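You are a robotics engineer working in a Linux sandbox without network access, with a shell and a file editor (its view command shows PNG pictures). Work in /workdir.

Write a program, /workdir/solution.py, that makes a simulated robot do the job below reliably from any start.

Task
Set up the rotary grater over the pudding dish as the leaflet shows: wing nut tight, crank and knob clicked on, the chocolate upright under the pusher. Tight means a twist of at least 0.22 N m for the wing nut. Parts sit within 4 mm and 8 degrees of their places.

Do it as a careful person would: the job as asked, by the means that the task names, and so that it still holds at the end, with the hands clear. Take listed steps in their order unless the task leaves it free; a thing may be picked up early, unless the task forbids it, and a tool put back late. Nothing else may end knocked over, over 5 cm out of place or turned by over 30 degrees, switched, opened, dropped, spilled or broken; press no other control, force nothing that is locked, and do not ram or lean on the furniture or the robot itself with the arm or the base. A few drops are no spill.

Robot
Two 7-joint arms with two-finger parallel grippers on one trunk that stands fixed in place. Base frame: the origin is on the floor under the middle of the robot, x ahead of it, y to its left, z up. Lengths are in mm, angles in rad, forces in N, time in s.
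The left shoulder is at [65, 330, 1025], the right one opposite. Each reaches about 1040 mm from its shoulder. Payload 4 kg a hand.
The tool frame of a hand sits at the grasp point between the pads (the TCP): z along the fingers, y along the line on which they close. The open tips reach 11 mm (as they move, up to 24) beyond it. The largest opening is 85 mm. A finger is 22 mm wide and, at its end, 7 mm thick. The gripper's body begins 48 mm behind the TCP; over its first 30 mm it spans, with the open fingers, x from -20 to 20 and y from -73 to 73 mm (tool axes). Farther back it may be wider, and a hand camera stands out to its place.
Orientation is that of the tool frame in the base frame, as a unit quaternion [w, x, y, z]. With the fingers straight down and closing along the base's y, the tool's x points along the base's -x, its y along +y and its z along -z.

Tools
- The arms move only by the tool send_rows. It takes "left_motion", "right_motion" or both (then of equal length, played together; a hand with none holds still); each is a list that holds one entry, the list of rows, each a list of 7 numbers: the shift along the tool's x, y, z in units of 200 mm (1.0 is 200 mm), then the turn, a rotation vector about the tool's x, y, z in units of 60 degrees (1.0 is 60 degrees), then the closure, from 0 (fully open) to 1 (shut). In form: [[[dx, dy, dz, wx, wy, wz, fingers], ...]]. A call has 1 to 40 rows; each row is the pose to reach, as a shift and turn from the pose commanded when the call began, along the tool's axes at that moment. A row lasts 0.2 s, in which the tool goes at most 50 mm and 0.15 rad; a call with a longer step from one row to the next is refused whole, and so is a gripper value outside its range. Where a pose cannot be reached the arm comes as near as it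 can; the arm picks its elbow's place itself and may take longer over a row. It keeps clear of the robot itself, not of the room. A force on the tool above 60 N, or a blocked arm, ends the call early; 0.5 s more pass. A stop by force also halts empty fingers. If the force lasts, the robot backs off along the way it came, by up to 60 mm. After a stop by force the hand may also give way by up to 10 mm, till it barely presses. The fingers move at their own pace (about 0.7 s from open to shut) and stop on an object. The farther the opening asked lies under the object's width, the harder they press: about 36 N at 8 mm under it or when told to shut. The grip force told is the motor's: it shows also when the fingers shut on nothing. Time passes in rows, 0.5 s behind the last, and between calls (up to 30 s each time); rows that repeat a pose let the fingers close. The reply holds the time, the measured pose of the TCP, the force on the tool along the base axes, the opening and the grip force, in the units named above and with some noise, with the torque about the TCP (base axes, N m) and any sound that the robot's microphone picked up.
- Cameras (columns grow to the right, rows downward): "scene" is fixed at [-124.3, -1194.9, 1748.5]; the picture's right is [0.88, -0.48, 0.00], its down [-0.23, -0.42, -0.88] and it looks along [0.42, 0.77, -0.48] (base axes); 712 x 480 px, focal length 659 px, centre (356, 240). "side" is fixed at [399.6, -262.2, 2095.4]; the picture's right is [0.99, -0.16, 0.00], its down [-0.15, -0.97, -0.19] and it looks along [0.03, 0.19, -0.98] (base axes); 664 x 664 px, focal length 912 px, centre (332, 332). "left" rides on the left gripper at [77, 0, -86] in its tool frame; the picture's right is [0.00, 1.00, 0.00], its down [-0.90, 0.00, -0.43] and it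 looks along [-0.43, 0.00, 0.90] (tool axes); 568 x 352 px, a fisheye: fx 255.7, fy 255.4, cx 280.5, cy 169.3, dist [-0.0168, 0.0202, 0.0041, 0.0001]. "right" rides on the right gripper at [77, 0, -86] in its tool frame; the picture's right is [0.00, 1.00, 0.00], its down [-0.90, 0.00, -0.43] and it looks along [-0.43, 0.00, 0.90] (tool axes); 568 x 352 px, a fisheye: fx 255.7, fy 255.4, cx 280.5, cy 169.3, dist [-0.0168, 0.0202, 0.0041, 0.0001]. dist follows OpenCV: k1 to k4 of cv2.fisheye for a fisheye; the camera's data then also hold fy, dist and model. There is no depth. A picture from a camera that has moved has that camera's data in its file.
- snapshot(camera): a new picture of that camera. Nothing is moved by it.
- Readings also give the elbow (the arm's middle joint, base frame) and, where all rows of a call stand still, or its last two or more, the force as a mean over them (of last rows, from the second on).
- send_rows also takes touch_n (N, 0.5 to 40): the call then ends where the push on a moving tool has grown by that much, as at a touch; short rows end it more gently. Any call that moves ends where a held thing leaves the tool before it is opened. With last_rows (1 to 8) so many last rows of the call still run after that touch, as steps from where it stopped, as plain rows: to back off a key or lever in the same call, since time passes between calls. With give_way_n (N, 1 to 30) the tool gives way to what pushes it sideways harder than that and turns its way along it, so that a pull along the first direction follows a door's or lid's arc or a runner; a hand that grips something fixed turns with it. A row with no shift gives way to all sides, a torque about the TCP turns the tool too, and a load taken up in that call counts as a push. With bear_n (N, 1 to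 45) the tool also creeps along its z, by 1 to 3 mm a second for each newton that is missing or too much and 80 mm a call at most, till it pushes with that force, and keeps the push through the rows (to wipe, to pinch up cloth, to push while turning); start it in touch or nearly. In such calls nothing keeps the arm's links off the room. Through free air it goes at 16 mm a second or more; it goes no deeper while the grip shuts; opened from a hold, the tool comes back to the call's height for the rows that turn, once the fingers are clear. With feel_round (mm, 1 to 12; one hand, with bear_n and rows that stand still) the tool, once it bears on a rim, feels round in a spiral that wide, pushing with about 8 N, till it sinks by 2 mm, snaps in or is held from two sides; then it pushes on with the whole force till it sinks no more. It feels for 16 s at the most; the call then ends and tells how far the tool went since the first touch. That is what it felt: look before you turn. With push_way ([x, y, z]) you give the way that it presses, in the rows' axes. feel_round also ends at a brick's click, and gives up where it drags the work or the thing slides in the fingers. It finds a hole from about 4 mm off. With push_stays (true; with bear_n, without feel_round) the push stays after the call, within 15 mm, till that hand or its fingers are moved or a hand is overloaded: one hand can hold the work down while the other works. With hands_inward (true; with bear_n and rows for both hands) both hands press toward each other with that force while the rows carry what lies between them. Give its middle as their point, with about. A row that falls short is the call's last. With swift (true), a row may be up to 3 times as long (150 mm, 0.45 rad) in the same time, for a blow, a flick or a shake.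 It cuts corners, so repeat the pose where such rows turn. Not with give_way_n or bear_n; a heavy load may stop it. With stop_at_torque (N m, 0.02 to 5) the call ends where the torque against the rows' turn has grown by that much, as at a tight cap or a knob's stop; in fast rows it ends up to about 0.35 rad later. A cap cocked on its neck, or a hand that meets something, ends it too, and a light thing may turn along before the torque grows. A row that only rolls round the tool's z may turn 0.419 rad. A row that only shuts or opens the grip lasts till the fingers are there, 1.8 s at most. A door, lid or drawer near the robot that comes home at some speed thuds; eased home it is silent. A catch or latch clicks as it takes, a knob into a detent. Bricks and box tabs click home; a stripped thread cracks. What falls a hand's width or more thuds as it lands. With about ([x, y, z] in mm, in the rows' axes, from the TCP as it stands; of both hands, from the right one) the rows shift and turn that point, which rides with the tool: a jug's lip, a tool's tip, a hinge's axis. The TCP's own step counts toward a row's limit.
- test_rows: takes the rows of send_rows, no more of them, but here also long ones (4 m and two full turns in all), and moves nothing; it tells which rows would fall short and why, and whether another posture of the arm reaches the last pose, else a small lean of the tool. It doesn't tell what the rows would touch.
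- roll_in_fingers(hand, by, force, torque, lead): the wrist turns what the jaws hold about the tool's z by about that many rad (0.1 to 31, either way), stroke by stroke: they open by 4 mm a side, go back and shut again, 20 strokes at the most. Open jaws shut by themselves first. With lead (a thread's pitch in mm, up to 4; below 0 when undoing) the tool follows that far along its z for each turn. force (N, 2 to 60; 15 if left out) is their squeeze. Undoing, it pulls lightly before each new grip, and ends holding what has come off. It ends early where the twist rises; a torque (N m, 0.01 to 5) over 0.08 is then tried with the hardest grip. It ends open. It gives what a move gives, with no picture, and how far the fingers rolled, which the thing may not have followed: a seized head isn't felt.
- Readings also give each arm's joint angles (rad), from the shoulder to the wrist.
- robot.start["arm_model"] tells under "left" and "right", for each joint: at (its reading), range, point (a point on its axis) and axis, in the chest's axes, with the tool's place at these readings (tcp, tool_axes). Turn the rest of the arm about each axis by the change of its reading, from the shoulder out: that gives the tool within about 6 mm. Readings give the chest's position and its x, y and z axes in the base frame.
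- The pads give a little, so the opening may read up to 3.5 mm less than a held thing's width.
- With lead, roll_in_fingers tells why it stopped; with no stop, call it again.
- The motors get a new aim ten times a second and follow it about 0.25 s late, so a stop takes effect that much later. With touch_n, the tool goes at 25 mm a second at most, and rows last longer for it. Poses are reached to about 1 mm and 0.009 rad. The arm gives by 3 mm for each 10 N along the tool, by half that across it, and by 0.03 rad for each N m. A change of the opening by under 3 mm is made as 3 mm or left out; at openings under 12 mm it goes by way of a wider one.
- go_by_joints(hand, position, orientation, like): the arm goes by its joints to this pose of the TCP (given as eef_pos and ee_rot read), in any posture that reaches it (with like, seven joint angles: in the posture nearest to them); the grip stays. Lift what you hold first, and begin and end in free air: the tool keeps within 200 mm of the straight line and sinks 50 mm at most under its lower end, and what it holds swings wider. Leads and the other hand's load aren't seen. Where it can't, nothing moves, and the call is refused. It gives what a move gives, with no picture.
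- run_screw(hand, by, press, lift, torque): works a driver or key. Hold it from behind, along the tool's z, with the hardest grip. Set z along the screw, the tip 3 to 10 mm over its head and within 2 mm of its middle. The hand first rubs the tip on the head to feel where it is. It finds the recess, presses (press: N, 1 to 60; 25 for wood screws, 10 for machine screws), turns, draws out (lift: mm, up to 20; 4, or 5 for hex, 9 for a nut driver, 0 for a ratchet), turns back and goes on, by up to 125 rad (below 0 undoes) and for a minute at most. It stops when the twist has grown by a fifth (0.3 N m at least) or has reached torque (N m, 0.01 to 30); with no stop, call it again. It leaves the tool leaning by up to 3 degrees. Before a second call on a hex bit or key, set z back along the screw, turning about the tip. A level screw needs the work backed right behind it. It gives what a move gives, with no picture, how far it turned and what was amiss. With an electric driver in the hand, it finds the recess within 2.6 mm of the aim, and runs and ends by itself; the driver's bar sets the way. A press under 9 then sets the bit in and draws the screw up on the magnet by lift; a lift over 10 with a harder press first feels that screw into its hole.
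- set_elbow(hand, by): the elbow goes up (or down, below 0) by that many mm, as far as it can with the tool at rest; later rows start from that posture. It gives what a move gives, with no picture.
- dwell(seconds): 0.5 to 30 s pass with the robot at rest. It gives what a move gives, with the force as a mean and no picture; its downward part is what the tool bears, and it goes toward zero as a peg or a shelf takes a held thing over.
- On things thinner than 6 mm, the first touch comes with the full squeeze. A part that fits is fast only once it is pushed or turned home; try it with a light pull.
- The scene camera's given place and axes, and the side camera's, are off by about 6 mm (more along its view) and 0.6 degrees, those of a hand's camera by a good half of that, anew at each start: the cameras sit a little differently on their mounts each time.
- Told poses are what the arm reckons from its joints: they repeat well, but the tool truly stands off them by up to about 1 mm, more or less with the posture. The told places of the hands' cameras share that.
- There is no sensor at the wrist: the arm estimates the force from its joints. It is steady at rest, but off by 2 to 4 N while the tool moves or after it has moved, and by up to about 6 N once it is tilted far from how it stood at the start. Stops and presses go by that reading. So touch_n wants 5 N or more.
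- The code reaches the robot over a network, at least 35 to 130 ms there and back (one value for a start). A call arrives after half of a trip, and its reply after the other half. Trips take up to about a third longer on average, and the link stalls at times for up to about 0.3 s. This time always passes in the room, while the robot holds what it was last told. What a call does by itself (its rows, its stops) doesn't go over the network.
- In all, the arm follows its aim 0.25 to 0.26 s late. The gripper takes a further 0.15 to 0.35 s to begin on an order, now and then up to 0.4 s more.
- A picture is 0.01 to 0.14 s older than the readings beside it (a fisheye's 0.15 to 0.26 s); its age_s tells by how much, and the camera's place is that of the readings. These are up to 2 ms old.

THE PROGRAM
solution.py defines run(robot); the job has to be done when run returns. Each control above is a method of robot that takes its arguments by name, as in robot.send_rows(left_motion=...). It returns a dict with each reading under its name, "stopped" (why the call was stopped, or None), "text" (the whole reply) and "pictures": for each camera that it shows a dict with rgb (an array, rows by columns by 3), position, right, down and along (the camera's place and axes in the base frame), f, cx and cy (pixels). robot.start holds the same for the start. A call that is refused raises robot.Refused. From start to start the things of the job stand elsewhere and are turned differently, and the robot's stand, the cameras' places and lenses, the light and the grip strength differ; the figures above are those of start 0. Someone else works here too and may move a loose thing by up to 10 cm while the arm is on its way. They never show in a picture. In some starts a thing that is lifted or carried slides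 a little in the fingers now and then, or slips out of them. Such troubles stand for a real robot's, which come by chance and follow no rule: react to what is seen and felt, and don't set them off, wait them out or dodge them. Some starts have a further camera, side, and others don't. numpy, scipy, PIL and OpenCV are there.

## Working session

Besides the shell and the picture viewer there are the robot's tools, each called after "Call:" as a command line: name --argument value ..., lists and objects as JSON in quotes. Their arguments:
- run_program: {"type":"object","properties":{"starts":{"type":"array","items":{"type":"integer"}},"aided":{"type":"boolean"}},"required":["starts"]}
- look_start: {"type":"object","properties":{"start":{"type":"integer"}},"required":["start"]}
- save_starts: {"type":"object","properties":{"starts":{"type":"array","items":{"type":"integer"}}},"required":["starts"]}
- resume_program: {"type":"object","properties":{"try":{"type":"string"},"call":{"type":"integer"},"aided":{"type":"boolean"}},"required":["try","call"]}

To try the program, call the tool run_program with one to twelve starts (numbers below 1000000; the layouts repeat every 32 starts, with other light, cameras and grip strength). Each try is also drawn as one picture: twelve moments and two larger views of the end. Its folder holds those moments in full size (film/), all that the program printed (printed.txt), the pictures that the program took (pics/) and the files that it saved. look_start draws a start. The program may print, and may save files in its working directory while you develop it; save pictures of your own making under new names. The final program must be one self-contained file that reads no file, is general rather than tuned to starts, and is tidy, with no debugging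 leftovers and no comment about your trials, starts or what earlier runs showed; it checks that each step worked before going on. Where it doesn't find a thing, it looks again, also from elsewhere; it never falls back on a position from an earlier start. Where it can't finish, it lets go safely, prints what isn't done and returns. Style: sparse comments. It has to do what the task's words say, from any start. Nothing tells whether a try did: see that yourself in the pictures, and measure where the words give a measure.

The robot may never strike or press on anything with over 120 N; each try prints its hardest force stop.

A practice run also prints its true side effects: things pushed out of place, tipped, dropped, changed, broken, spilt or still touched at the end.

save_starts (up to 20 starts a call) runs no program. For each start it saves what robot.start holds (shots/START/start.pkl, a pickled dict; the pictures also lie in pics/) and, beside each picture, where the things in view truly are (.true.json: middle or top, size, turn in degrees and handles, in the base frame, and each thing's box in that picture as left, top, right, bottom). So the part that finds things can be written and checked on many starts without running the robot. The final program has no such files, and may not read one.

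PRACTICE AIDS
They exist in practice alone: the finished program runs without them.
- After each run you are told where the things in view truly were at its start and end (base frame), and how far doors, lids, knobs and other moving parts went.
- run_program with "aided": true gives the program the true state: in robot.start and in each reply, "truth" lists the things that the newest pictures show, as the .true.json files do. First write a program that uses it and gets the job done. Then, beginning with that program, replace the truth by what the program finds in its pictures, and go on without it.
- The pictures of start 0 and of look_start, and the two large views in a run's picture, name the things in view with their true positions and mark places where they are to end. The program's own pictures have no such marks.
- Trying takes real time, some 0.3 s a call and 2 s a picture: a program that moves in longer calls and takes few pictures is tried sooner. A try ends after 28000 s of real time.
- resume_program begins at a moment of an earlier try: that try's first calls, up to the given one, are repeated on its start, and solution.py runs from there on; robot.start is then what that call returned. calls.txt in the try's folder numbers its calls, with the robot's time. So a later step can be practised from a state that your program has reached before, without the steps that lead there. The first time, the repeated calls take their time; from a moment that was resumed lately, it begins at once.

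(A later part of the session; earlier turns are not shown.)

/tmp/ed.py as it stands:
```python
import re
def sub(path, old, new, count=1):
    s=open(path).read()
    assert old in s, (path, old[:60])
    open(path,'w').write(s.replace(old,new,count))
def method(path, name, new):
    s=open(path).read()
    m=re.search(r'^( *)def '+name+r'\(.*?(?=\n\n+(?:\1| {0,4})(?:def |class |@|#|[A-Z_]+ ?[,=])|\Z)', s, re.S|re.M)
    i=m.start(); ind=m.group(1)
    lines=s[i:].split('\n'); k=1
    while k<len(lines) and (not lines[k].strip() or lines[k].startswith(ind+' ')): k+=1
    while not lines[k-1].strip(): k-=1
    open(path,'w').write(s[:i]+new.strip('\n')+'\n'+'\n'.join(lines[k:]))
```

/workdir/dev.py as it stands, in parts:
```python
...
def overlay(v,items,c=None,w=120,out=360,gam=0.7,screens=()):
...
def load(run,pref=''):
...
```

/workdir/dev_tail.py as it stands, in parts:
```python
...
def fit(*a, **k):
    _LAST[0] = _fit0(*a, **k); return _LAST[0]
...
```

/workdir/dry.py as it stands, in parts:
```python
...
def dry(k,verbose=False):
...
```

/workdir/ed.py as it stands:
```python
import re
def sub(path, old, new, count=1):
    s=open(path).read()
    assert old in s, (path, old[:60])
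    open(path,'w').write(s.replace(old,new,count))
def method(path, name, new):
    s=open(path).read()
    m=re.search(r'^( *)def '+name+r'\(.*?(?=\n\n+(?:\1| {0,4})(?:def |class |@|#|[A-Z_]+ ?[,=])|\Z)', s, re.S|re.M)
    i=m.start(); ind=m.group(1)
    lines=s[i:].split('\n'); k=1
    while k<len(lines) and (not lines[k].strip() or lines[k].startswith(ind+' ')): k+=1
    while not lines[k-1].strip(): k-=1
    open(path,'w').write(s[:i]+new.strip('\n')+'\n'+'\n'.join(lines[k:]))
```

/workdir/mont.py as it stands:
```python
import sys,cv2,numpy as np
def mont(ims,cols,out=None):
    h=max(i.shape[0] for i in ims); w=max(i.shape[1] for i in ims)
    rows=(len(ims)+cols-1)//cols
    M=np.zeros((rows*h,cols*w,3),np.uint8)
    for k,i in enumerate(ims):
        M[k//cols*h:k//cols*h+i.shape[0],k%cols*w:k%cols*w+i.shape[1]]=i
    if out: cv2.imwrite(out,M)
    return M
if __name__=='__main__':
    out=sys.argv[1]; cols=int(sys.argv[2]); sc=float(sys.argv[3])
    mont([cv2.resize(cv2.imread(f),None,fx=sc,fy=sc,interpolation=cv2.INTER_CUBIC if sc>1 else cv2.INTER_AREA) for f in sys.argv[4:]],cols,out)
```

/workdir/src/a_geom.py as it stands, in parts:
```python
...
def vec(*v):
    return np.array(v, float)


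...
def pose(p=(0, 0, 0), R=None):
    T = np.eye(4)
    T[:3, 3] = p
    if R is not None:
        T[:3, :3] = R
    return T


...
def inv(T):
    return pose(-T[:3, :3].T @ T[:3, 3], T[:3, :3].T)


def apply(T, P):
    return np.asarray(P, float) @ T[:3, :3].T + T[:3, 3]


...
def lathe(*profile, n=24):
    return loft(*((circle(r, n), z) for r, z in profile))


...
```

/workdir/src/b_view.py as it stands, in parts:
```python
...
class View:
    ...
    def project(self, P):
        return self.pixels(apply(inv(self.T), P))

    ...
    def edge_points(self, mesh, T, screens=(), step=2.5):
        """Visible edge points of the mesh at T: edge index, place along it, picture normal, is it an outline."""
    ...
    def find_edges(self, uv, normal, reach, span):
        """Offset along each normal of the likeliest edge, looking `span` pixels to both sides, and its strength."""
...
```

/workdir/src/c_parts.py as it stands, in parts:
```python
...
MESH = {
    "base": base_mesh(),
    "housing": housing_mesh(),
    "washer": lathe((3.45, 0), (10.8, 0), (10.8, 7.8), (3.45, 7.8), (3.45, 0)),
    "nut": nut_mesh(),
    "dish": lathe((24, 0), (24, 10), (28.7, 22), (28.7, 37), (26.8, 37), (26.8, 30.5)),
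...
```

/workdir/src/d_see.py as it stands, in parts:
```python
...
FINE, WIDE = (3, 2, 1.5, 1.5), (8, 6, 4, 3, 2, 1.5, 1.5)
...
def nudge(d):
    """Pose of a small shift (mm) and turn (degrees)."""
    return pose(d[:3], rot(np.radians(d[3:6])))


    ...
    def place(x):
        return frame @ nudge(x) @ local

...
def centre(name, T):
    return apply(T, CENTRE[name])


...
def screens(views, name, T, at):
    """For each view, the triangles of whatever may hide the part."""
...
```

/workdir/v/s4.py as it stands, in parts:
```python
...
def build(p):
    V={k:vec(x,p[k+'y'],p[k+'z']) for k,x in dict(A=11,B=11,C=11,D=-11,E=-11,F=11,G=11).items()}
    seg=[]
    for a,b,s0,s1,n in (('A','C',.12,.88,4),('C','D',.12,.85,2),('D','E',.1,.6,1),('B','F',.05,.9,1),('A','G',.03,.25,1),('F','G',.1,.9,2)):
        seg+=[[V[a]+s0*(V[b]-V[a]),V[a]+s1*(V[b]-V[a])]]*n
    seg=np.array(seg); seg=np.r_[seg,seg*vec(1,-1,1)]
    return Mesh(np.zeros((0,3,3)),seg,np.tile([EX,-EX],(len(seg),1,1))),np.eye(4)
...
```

```bash
cd /workdir
cat > tr.sh <<'E'
#!/bin/bash
# tr.sh RUN START [FROM TO] : without range, no call lines
f=/workdir/runs/$(printf %03d $1)_start$2/trace.txt
if [ -z "$3" ]; then grep -v '^\[[0-9]* [0-9]*s\] *\. ' $f; else awk -v a=$3 -v b=$4 '{n=substr($1,2)+0} n>=a && n<=b' $f; fi | sed -E 's/^\[([0-9]+) [0-9]+s\] +/\1 /; s/ +/ /g; s/\[ /[/g; s/ \]/]/g; s/; the commanded pose[^|]*//; s/the force on the tool changed by as much as was asked/TOUCH/; s/\(right hand\)|\(left hand\)//g' | cut -c1-${W:-190}
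E
chmod +x tr.sh; ./tr.sh 31 3 | grep -v "found\|next_move [a-z]\|  *step\|take <\|aim <\|insert\|let_go\|seat <" | head -70; ./tr.sh 31 3 | grep -n "tighten"
```

```text
0 get_bearings
41 recognise True
41 missing set()
41 next_move -> <housing left c16 w37 lean 10/10 cam -0.2 n9 to [525.1 40.5 917.7]> True
53 locate housing M(0.71,312) moved [0.7 -0.7 -0.5] 0.3deg err [0.5 -1.7 0.9] tilt 0 yaw 77.0
68 locate_in_hand housing M(0.15,377) 0.64 moved [0.4 -0.5 -0.5] 0.2deg err [0.6 0.2 0.2] tilt 0 yaw -95.0
68 locate_assembly base M(0.90,113) moved [-0.2 0.8 -0.] 0.2deg err [0.6 1.2 0.1] tilt 0 yaw -95.0
75 confirm housing M(0.77,304) M(0.77,304) moved [-0.5 -0.8 0.2] 0.6deg err [0.9 0.8 -0.3] tilt 0 yaw -95.0
75 next_move -> <washer right c21 w22 lean 30/30 cam 0.5 n4 to [466.9 46.3 924.3]> True
87 locate washer M(0.86,43) moved [-0.6 0.4 0.] 0.4deg err [0.1 0.2 -0.1] tilt 0 yaw -10.0
97 locate_in_hand washer M(0.76,40) 0.76 moved [-0.3 -0.2 0.1] 0.6deg err [0. 0.3 0.1] tilt 1 yaw -42.0
97 locate_assembly base M(0.76,494) moved [-1.3 -0.7 0.8] 0.2deg err [-0.8 0.5 0.9] tilt 0 yaw -95.0
104 confirm washer M(0.83,42) M(0.83,42) moved [0.2 -0.2 0.1] 0.1deg err [-0.5 0.8 -0.] tilt 0 yaw -42.0
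104 next_move -> <nut right c10 w16 lean 20/20 cam 0.3 n6 to [465.5 45.8 939.1]> True
112 locate nut M(0.79,59) moved [-0.9 0.1 0.] 0.5deg err [-0.4 -0.1 0.3] tilt 0 yaw 62.0
124 locate_in_hand nut M(0.74,68) 0.74 moved [0.3 -0.1 -0.1] 0.3deg err [-0.3 -0.2 0.] tilt 0 yaw 9.0
124 locate_assembly base M(0.85,601) moved [0.3 -0.2 0.5] 0.2deg err [-0.5 0.2 1.4] tilt 0 yaw -95.0
131 confirm nut M(0.81,62) M(0.81,62) moved [1.2 -0.5 0.] 0.6deg err [-1.3 0.6 0.9] tilt 0 yaw 9.0
131 tighten
131 nut_postures
131 nut_postures -> right 
135 locate_assembly base M(0.77,535) moved [0. 0.2 -0.5] 0.4deg err [-0.5 0.4 0.9] tilt 0 yaw -95.0
202 next_move -> <dish left c23 w57 lean 20/20 cam -0.3 n9 to [529.1 107.1 909.]> True
213 locate dish M(0.73,194) moved [0.3 -1.6 -0.4] 0.7deg err [0.9 -1.3 0.7] tilt 0 yaw -88.0
228 locate_in_hand dish M(0.21,203) 0.61 moved [1. -3.2 -1.9] 1.2deg err [0.6 -2.3 -1.5] tilt 0 yaw 114.0
228 locate_assembly base M(0.81,354) moved [-0.6 0.2 -0.6] 0.4deg err [-0.1 0.6 0.3] tilt 0 yaw -95.0
235 confirm dish M(0.75,133) M(0.75,133) moved [0.6 1.1 0.] 0.7deg err [-0.3 -0.8 -0.] tilt 0 yaw 113.0
235 next_move -> <drum left c24 w53 lean 15/30 cam -0.0 n5 to [518.3 -8.7 1007.7]> True
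242 locate drum M(0.68,204) moved [0.1 -0.4 -0.6] 0.9deg err [0.9 0.1 -0.6] tilt 90 yaw -98.0
253 locate_in_hand drum M(0.16,229) 0.41 moved [-1.7 2.4 3.8] 3.5deg err [-1.5 2.7 3.7] tilt 90 yaw -6.0
253 locate_assembly base M(0.94,89) moved [0. -0.2 -0.] 0.0deg err [-0. 0.4 0.3] tilt 0 yaw -95.0
262 confirm drum M(0.68,129) M(0.68,129) moved [-0.8 0.7 -0.9] 0.8deg err [0.9 -1.1 0.6] tilt 90 yaw -5.0
262 next_move -> <crank right c22 w25 lean 10/81 cam 0.9 n6 to [519.8 6.5 1007.6]> True
274 locate crank M(0.78,97) moved [-1.2 -0.2 -0.1] 0.5deg err [-1. -0.4 0.4] tilt 0 yaw -107.0
284 back_drum <crank right c22 w25 lean 10/81 cam 0.9 n6 to [519.8 6.5 1007.6]>
292 locate_in_hand crank M(0.23,57) 0.68 moved [0.7 -1.8 1.6] 1.3deg err [0.3 -2.1 0.5] tilt 90 yaw -10.0
292 locate_assembly base M(0.77,305) moved [-0.7 -0.8 0.5] 0.1deg err [-0.7 -0.4 0.8] tilt 0 yaw -95.0
294 click_on right 
309 confirm crank M(0.71,80) M(0.73,80) moved [1.2 -0.5 -0.4] 2.3deg err [-1.2 -0.2 0.3] tilt 90 yaw -10.0
309 lay_anew knob 
309 lay_anew -> <knob left c15 w25 lean 10/10 cam -0.1 n6 to [475.8 257.5 910.2]>
309 next_move -> <knob left c15 w25 lean 10/10 cam -0.1 n6 to [475.8 257.5 910.2]> False
309 set_down <knob left c15 w25 lean 10/10 cam -0.1 n6 to [475.8 257.5 910.2]>
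318 locate knob M(0.40,78) moved [0.2 -0.4 -0.1] 1.4deg err [0.6 -0.1 -0.4] tilt 86 yaw 142.0
330 locate_in_hand knob M(0.15,87) 0.43 moved [0.2 0.3 0.4] 0.6deg err [-0.4 0.2 -0.1] tilt 85 yaw 32.0
337 locate knob M(0.41,77) moved [1. 0.6 -0.1] 1.6deg err [1. 0.7 -0.8] tilt 86 yaw 30.0
337 next_move -> <knob right c7 w25 lean 18/20 cam 0.3 n7 to [518.6 -1.8 956.1]> True
346 locate knob M(0.59,64) moved [-1.5 -0.1 -0.1] 1.7deg err [-0.5 0.6 -0.9] tilt 86 yaw 30.0
357 back_drum <knob right c7 w25 lean 18/20 cam 0.3 n7 to [518.6 -1.8 956.1]>
366 locate_in_hand knob M(0.91,86) 0.91 moved [-0.1 -0.5 -0.5] 1.5deg err [-0.3 0. -0.5] tilt 89 yaw -3.0
366 locate_assembly base M(0.49,477) moved [-0.1 0.4 -0.] 0.2deg err [-0.8 -0. 0.7] tilt 0 yaw -95.0
370 click_on right 
385 confirm knob M(0.14,44) M(0.14,44) moved [0.1 -0.5 0.1] 0.2deg err [-6.5 1.1 -1.1] tilt 90 yaw -4.0
385 next_move -> <hopper left c3 w47 lean 10/10 cam 0.2 n6 to [522.4 40. 1037.3]> True
395 locate hopper M(0.47,136) moved [0.6 -0.2 -0.] 0.2deg err [1.1 -0.7 0.2] tilt 0 yaw 56.0
407 locate_in_hand hopper M(0.34,165) 0.66 moved [0.1 -0.9 0.8] 0.2deg err [1.1 0.2 0.7] tilt 0 yaw 85.0
407 locate_assembly base M(0.64,367) moved [1.9 -0.3 0.1] 0.1deg err [1.1 -0.3 0.8] tilt 0 yaw -95.0
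414 confirm hopper M(0.78,141) M(0.78,141) moved [-0.4 0.4 0.3] 0.1deg err [1.2 -0.4 0.4] tilt 0 yaw 85.0
414 next_move -> <chocolate left c34 w22 lean 10/10 cam 0.2 n6 to [524.2 39.6 1058.4]> True
422 locate chocolate M(0.92,59) moved [1. -0. 0.] 0.3deg err [1. -0.1 0.1] tilt 0 yaw 61.0
434 locate_in_hand chocolate M(0.24,61) 0.74 moved [-1.3 0.3 -2.5] 0.8deg err [-0. 0.1 -2.7] tilt 0 yaw 85.0
434 locate_assembly base M(0.78,431) moved [-0.5 0.2 0.] 0.1deg err [0.6 -0.1 0.8] tilt 0 yaw -95.0
440 confirm chocolate M(0.12,37) M(0.12,37) moved [-0.1 -0.1 0.1] 0.1deg err [-1.3 -2.1 1.1] tilt 1 yaw 84.0
440 next_move -> <pusher right c11 w27 lean 20/20 cam 0.3 n7 to [523.7 39.9 1060.9]> True
448 locate pusher M(0.57,106) moved [-0.8 0.3 -0.1] 2.6deg err [-0. -0.4 -0.1] tilt 0 yaw -176.0
461 locate_in_hand pusher M(0.34,92) 0.59 moved [-0.1 -0.2 -0.] 0.6deg err [-0.3 -0.2 -0.2] tilt 0 yaw -95.0
461 locate_assembly base M(0.80,408) moved [-1.5 0.1 0.1] 0.2deg err [-0.9 -0. 0.9] tilt 0 yaw -95.0
468 confirm pusher M(0.76,91) M(0.76,91) moved [-0.6 0.5 -0.2] 1.7deg err [1.1 -0.1 1.] tilt 2 yaw -95.0
470 END 956.8 loose set()
52:131 tighten
```

View /workdir/runs/031_start3/film.png

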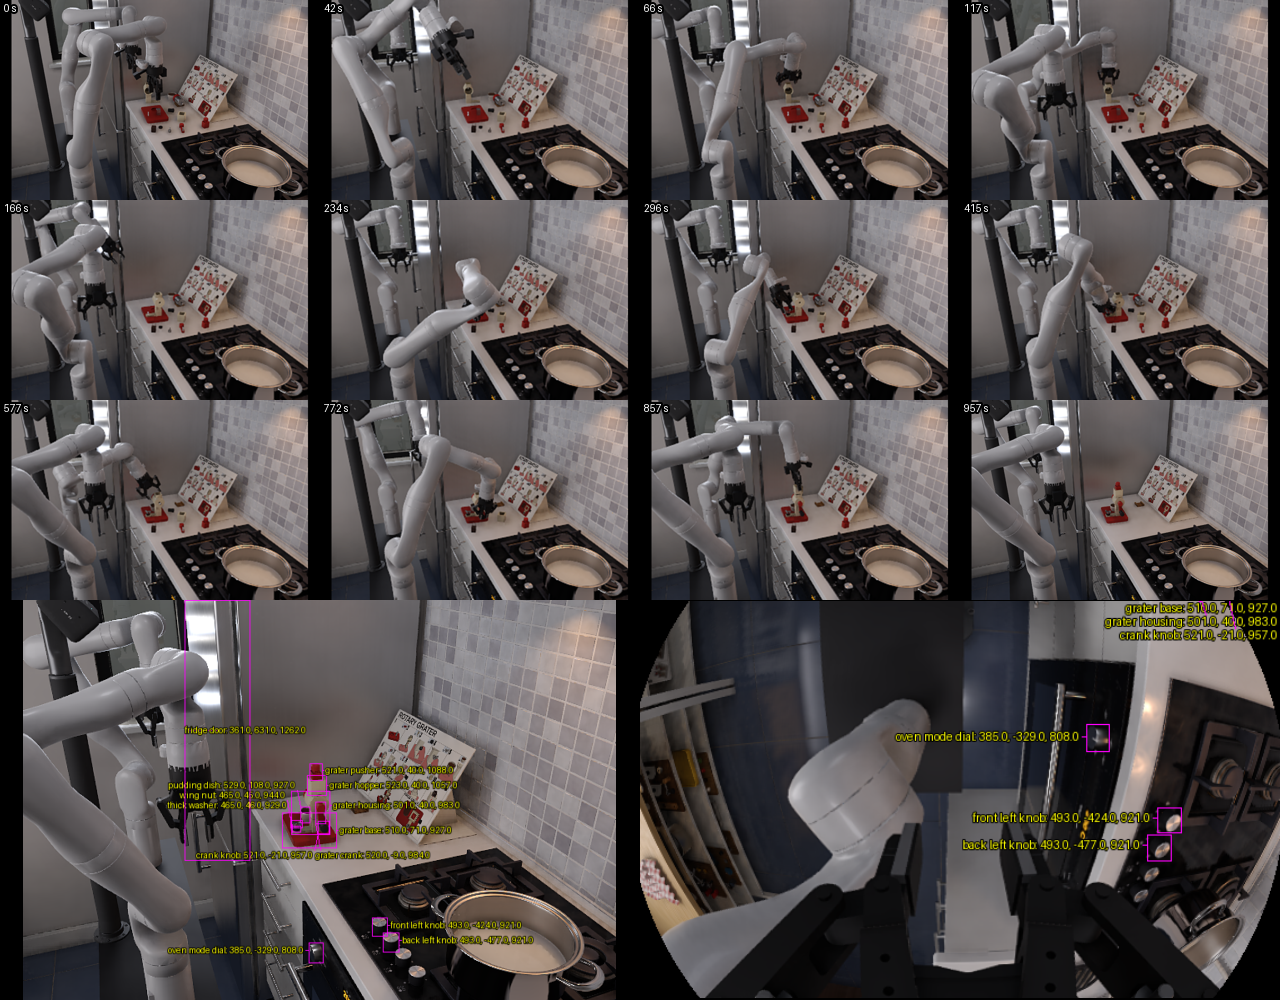

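```bash
cd /workdir; cat > v/c.py <<'E'
# c.py NAME/width RUN:START@call ... : raw crop over overlay (pose after the fit that followed, refitted)
from dev import *
name,_,w=sys.argv[1].partition('/'); w=int(w or 120); top=[];bot=[]; cache_={}
for key in sys.argv[2:]:
    run,_,tag=key.partition('@'); S=cache_.setdefault(run,None) or load(run); cache_[run]=S
    s,v=next((s,v) for s,v in S if s['tag'].endswith('@'+tag) or s['tag'].startswith(tag))
    at=s['state']['at']; T=at[name]
    c=v.project(centre(name,T)); sc=screens([v],name,T,at)
    m=fit([v],MESH[name],T,vec(1.5,1.5,1,1,1,2),pose(centre(name,T)),sc,WIDE[2:])
    top.append(overlay(v,[],c=c,w=w,out=380)); im=overlay(v,[(MESH[name],m.pose)],c=c,w=w,out=380,screens=sc[0]); cv2.putText(im,f"{key} {m.share:.2f}",(4,16),0,0.5,(0,255,255),1); bot.append(im)
mont(top+bot,len(top),'v/a.png')
E
./py v/c.py drum/190 31:3@242 31:3@253 31:20@take_drum 31:20@aim_drum; python - <<'E'
import json,glob
T={}
for f in glob.glob('/workdir/shots/0/pics/*.true.json'):
    for t in json.load(open(f))['things']: T[t['name']]=t
for k,t in T.items():
    if any(w in k for w in ('grater','washer','nut','dish','choc','crank','rest')): print(k,{a:b for a,b in t.items() if a not in('name','box')})
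E
```

```text
grater base {'centre': [499.0, -32.0, 927.0], 'size': [180.0, 124.0, 54.0], 'yaw': -90.0, 'tilt': 0, 'foot_top_z': [900.0, 954.0]}
grater housing {'centre': [428.0, 128.0, 965.0], 'size': [61.0, 100.0, 130.0], 'yaw': -53.0, 'tilt': 0, 'foot_top_z': [900.0, 1030.0]}
thick washer {'centre': [652.0, -74.0, 904.0], 'size': [22.0, 21.0, 8.0], 'yaw': -180.0, 'tilt': 0, 'foot_top_z': [900.0, 908.0]}
pudding dish {'centre': [564.0, 151.0, 918.0], 'size': [58.0, 58.0, 37.0], 'yaw': -103.0, 'tilt': 0, 'foot_top_z': [900.0, 937.0]}
grater drum {'centre': [612.0, 45.0, 929.0], 'size': [53.0, 53.0, 96.0], 'yaw': -87.0, 'tilt': 90, 'foot_top_z': [902.0, 955.0]}
grater hopper {'centre': [489.0, -254.0, 920.0], 'size': [47.0, 42.0, 40.0], 'yaw': -102.0, 'tilt': 0, 'foot_top_z': [900.0, 940.0]}
chocolate chunk {'centre': [403.0, -68.0, 915.0], 'size': [23.0, 23.0, 30.0], 'yaw': -31.0, 'tilt': 0, 'foot_top_z': [900.0, 930.0]}
grater pusher {'centre': [517.0, -161.0, 928.0], 'size': [32.0, 27.0, 56.0], 'yaw': -103.0, 'tilt': 0, 'foot_top_z': [900.0, 956.0]}
wing nut {'centre': [419.0, -202.0, 909.0], 'size': [34.0, 16.0, 19.0], 'yaw': -116.0, 'tilt': 0, 'foot_top_z': [900.0, 919.0]}
grater crank {'centre': [600.0, -114.0, 915.0], 'size': [72.0, 25.0, 30.0], 'yaw': -72.0, 'tilt': 0, 'foot_top_z': [900.0, 930.0]}
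crank knob {'centre': [579.0, -226.0, 912.0], 'size': [25.0, 25.0, 36.0], 'yaw': -137.0, 'tilt': 86, 'foot_top_z': [898.0, 926.0]}
drum rest {'centre': [612.0, 48.0, 906.0], 'size': [48.0, 48.0, 13.0], 'yaw': -79.0, 'tilt': 0, 'foot_top_z': [900.0, 913.0]}
```

View /workdir/v/a.png

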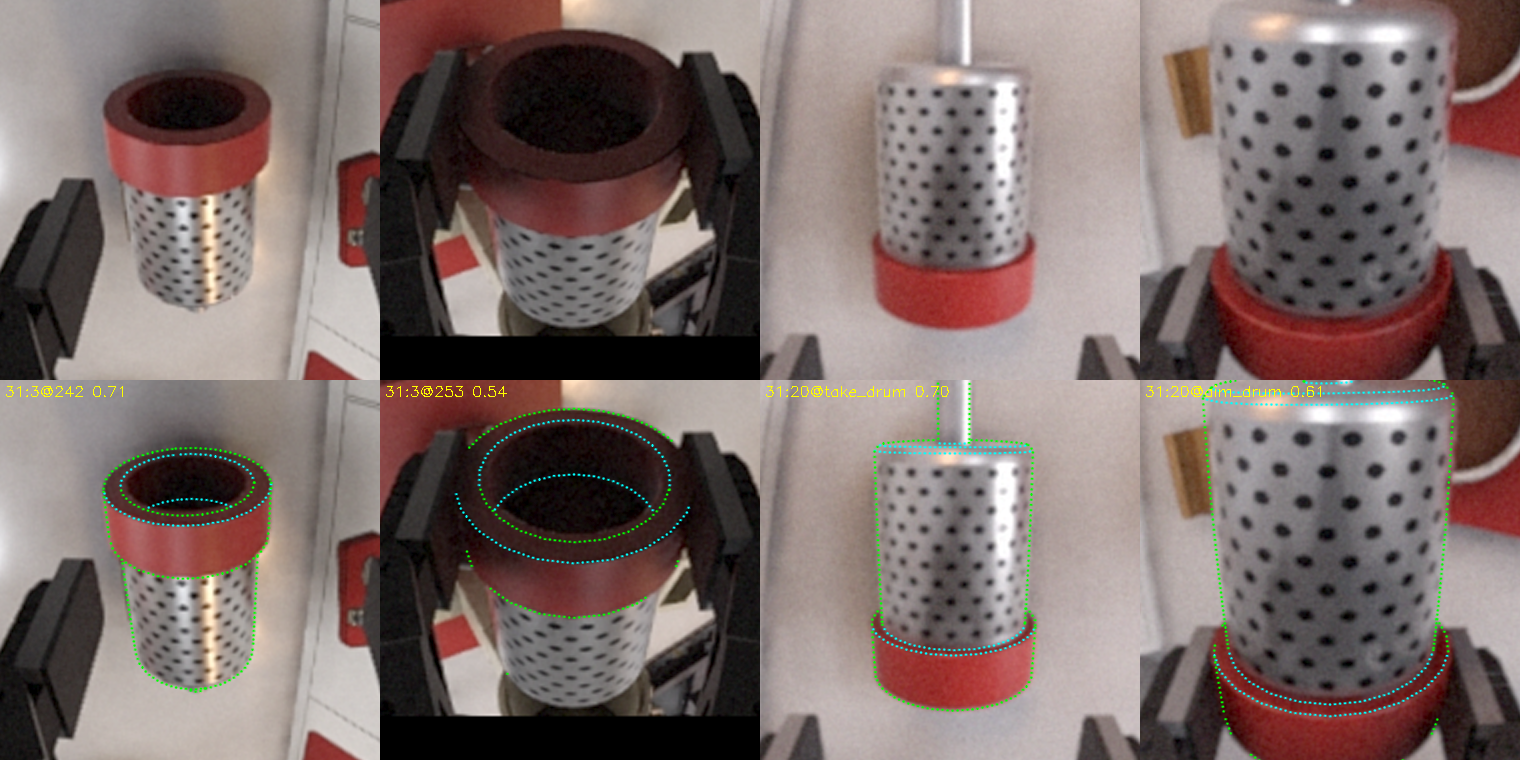

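```bash
cd /workdir; ./py v/c.py dish/190 31:3@213 31:3@228 31:20@take_dish 31:20@aim_dish; cp v/a.png v/b.png; ./py v/c.py crank/150 31:3@274 31:3@292 31:3@309 31:3@366
```

```text
(no output)
```

View /workdir/v/b.png

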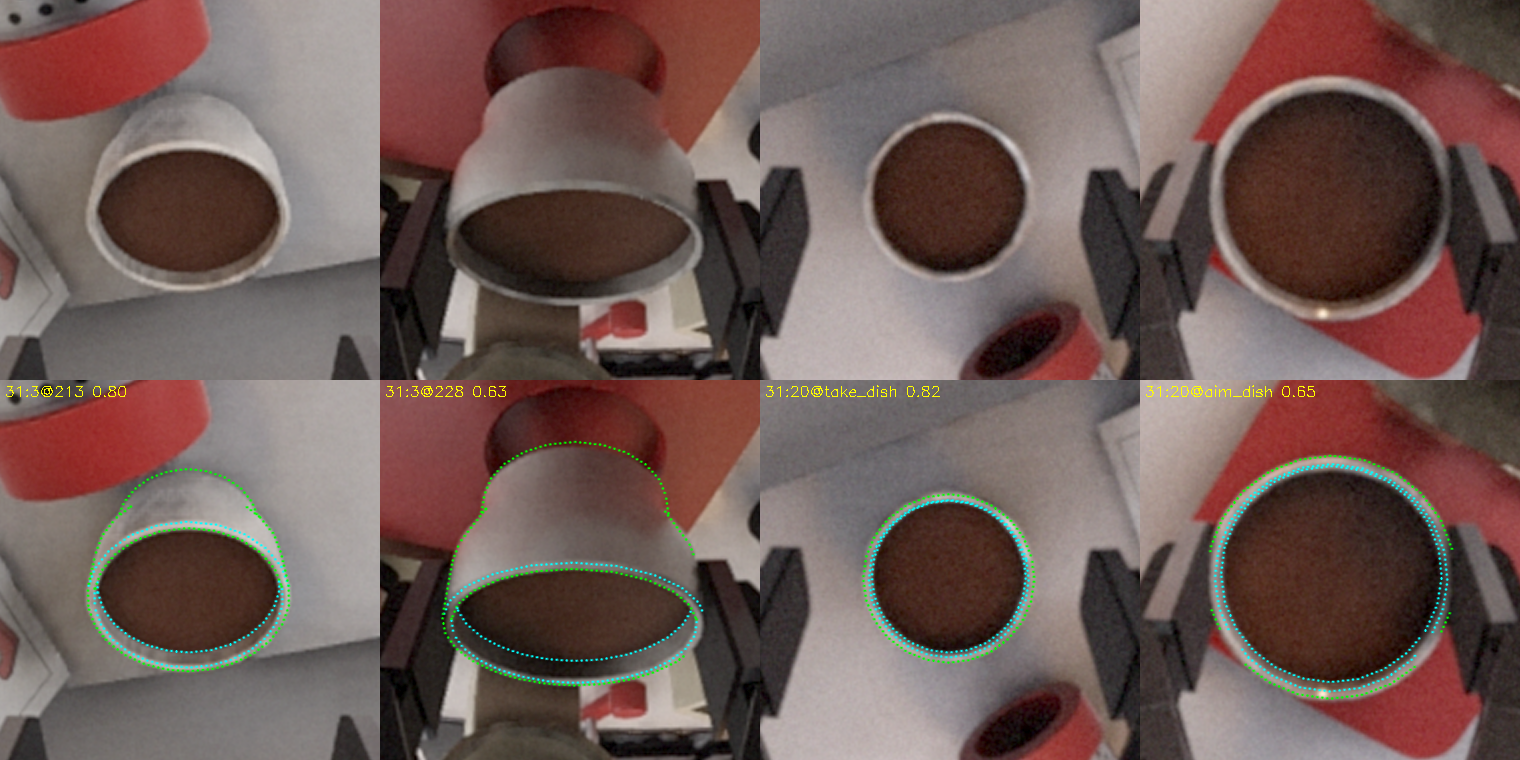

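View /workdir/v/a.png

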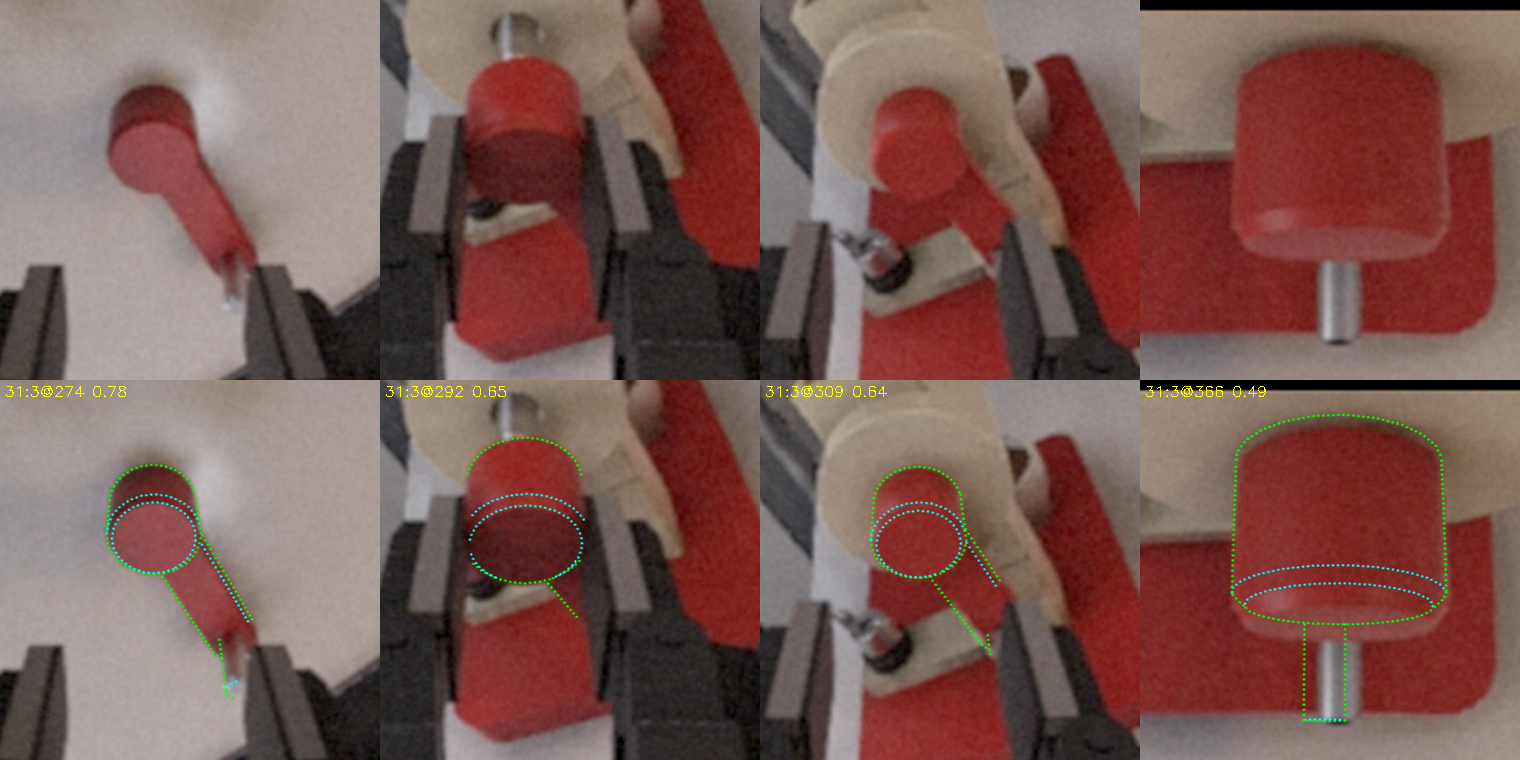

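```bash
cd /workdir; cat > v/sf.py <<'E'
from dev import *
RUNS=[d.split('/')[-1] for d in glob.glob('/workdir/runs/031_*')]
def gather(name,runs=None,kinds=('take','aim','conf'),most=40):
    obs=[]
    for d in runs or RUNS:
        S=load(f"{int(d[:3])}:{d.split('start')[1]}"); n={}
        for s,v in S:
            t=s['tag'].split('@')[0]; st=s['state']; holds=[a[2] for a in st['arms'].values()]
            if not t.endswith('_'+name) or t.startswith('find'): continue
            kind='aim' if name in holds else 'take' if name in st['loose'] else 'conf'
            n[kind]=n.get(kind,0)+1
            if kind not in kinds or n[kind]>2: continue
            T=st['at'][name]; tr=[x for x in s['truth'] if x['name'].split()[-1]==name or name=='chocolate' and 'choc' in x['name']]
            P=MESH[name].tris.reshape(-1,3)
            if not tr or np.linalg.norm(apply(T,(P.min(0)+P.max(0))/2)-tr[0]['centre'])>5: continue
            sp={'take':vec(1.5,1.5,0.5,0.3,0.3,3),'aim':vec(1,1,0.7,1.2,1.2,1.5),'conf':vec(1.2,1.2,0.7,1,1,2)}[kind]
            if name in('drum','knob') and kind=='take': sp[3:5]=1
            obs.append(dict(v=v,T=T,sp=sp,sc=screens([v],name,T,st['at'])[0],key=f"{d[:3]}:{d.split('start')[1]}@{s['tag'].split('@')[1]}",kind=kind,frame=pose(centre(name,T)),x=np.zeros(6)))
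    return obs[:most]
def joint(obs,build,p0,fixed=(),iters=(5,4,3,2,2,1.5,1.5),prior=1.5):
    p=dict(p0); keys=[k for k in p if k not in fixed]
    for reach in iters:
        m=build(p); ms=[build({**p,k:p[k]+0.01}) for k in keys]; H=np.eye(len(keys))*20/prior**2; g=np.array([p[k]-p0[k] for k in keys])*20/prior**2; back=[]; sh=[]
        assert all(len(x.edges)==len(m.edges) for x in ms)
        for o in obs:
            v=o['v']; place=lambda x:o['frame']@nudge(x)@inv(o['frame'])@o['T']; T=place(o['x'])
            idx,s,n,ol=v.edge_points(m,T,o['sc'])
            if len(idx)<10: continue
            pts=lambda m:m.edges[idx,0]*(1-s)+m.edges[idx,1]*s
            uv=v.project(apply(T,pts(m))); d,st=v.find_edges(uv,n,reach,np.full(len(uv),2.)); q=uv+d[:,None]*n
            res=lambda m,x:((v.project(apply(place(x),pts(m)))-q)*n).sum(1)
            r=res(m,o['x']); A=np.stack([(res(m,o['x']+0.01*e)-r)/0.01 for e in np.eye(6)],1); B=np.stack([(res(x,o['x'])-r)/0.01 for x in ms],1)
            w=st**2/(st**2+25)/(1+(r/(0.5*reach))**2)**2
            Haa=A.T@(A*w[:,None])+np.diag(6/o['sp']**2); Hab=A.T@(B*w[:,None]); ga=A.T@(w*r)+6*o['x']/o['sp']**2; Hi=np.linalg.inv(Haa)
            H+=B.T@(B*w[:,None])-Hab.T@Hi@Hab; g+=B.T@(w*r)-Hab.T@Hi@ga; back.append((o,Hi,Hab,ga)); wt=np.where(ol,1,.3); o['share']=wt@((abs(r)<1)&(st>2.5))/(wt.sum()+5); sh.append(o['share']); o['pose']=T
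        dx=-np.linalg.solve(H,g)*1.3
        for k,d in zip(keys,dx): p[k]+=d
        for o,Hi,Hab,ga in back: o['x']=o['x']-Hi@(ga+Hab@dx)
    sd=np.sqrt(np.diag(np.linalg.inv(H)))
    print(len(obs),'share',np.mean(sh).round(2),' '.join(f'{k}={p[k]:.2f}({s:.2f})' for k,s in zip(keys,sd)))
    for kind in('take','aim','conf'):
        X=np.array([np.r_[o['x'],o.get('share',0)] for o in obs if o['kind']==kind])
        if len(X): print('  ',kind,len(X),'mean',X.mean(0),'sd',X.std(0))
    return p
def sheet(obs,m,w,out,n=8):
    obs=[o for o in obs if 'pose' in o]; obs=[obs[i] for i in np.unique(np.linspace(0,len(obs)-1,n).astype(int))]; ims=[]
    for o in obs:
        ims.append(overlay(o['v'],[(m,o['pose'])],w=w,out=380,screens=o['sc'])); cv2.putText(ims[-1],f"{o['key']} {o['share']:.2f}",(4,16),0,0.5,(0,255,255),1)
    mont(ims,4,out)
E
cat > /tmp/a.py <<'E'
from v.sf import *
o=gather('drum'); b=lambda p:lathe((p['rs'],0),(p['rs'],p['z1']),(p['r1'],p['z1']),(p['rb'],p['z2']),(p['rb'],p['z3']),(p['rc'],p['z3']),(p['rc'],96),(p['ri'],96),(p['ri'],50),n=32)
p=joint(o,b,dict(rs=4.5,z1=22.5,r1=20,z2=25.5,rb=22.7,z3=78,rc=26.3,ri=18.5)); sheet(o,b(p),200,'v/a.png')
o=gather('dish'); b=lambda p:lathe((p['r0'],0),(p['r1'],p['z1']),(p['r2'],p['z2']),(p['r3'],p['h']),(p['ri'],p['h']),(p['ri'],p['zi']),n=32)
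p=joint(o,b,dict(r0=23.5,r1=24,z1=10,r2=28.2,z2=22,r3=28.6,h=37,ri=26.6,zi=30.5)); sheet(o,b(p),170,'v/b.png')
E
./py /tmp/a.py
```

```text
15 share 0.77 rs=4.56(0.05) z1=22.84(0.09) r1=20.00(0.25) z2=25.63(0.11) rb=22.67(0.04) z3=78.31(0.06) rc=26.16(0.04) ri=18.71(0.06)
   take 5 mean [-0.94 -0.18 -0.1  -0.05  0.01 -0.16  0.78] sd [0.57 0.48 0.08 0.37 0.06 0.38 0.15]
   aim 5 mean [-0.14 -0.35  0.23  0.3  -0.    0.62  0.75] sd [0.33 0.51 0.19 0.34 0.04 0.7  0.06]
   conf 5 mean [-0.75 -0.65 -0.1   0.14  0.01  0.69  0.77] sd [0.27 0.88 0.26 0.2  0.02 0.24 0.18]
15 share 0.64 r0=23.18(0.11) r1=24.31(0.17) z1=9.93(0.32) r2=28.56(0.10) z2=21.73(0.29) r3=28.66(0.04) h=36.57(0.11) ri=26.71(0.04) zi=30.41(0.13)
   take 5 mean [-0.79 -0.97 -0.1   0.   -0.   -0.02  0.72] sd [0.55 0.37 0.12 0.03 0.02 0.11 0.18]
   aim 5 mean [-0.05 -0.29  0.1   0.16  0.13 -0.01  0.61] sd [0.45 0.29 0.28 0.58 0.22 0.06 0.1 ]
   conf 5 mean [ 0.27  0.08  0.08  0.46  0.05 -0.02  0.6 ] sd [0.14 0.19 0.19 0.4  0.21 0.05 0.06]
```

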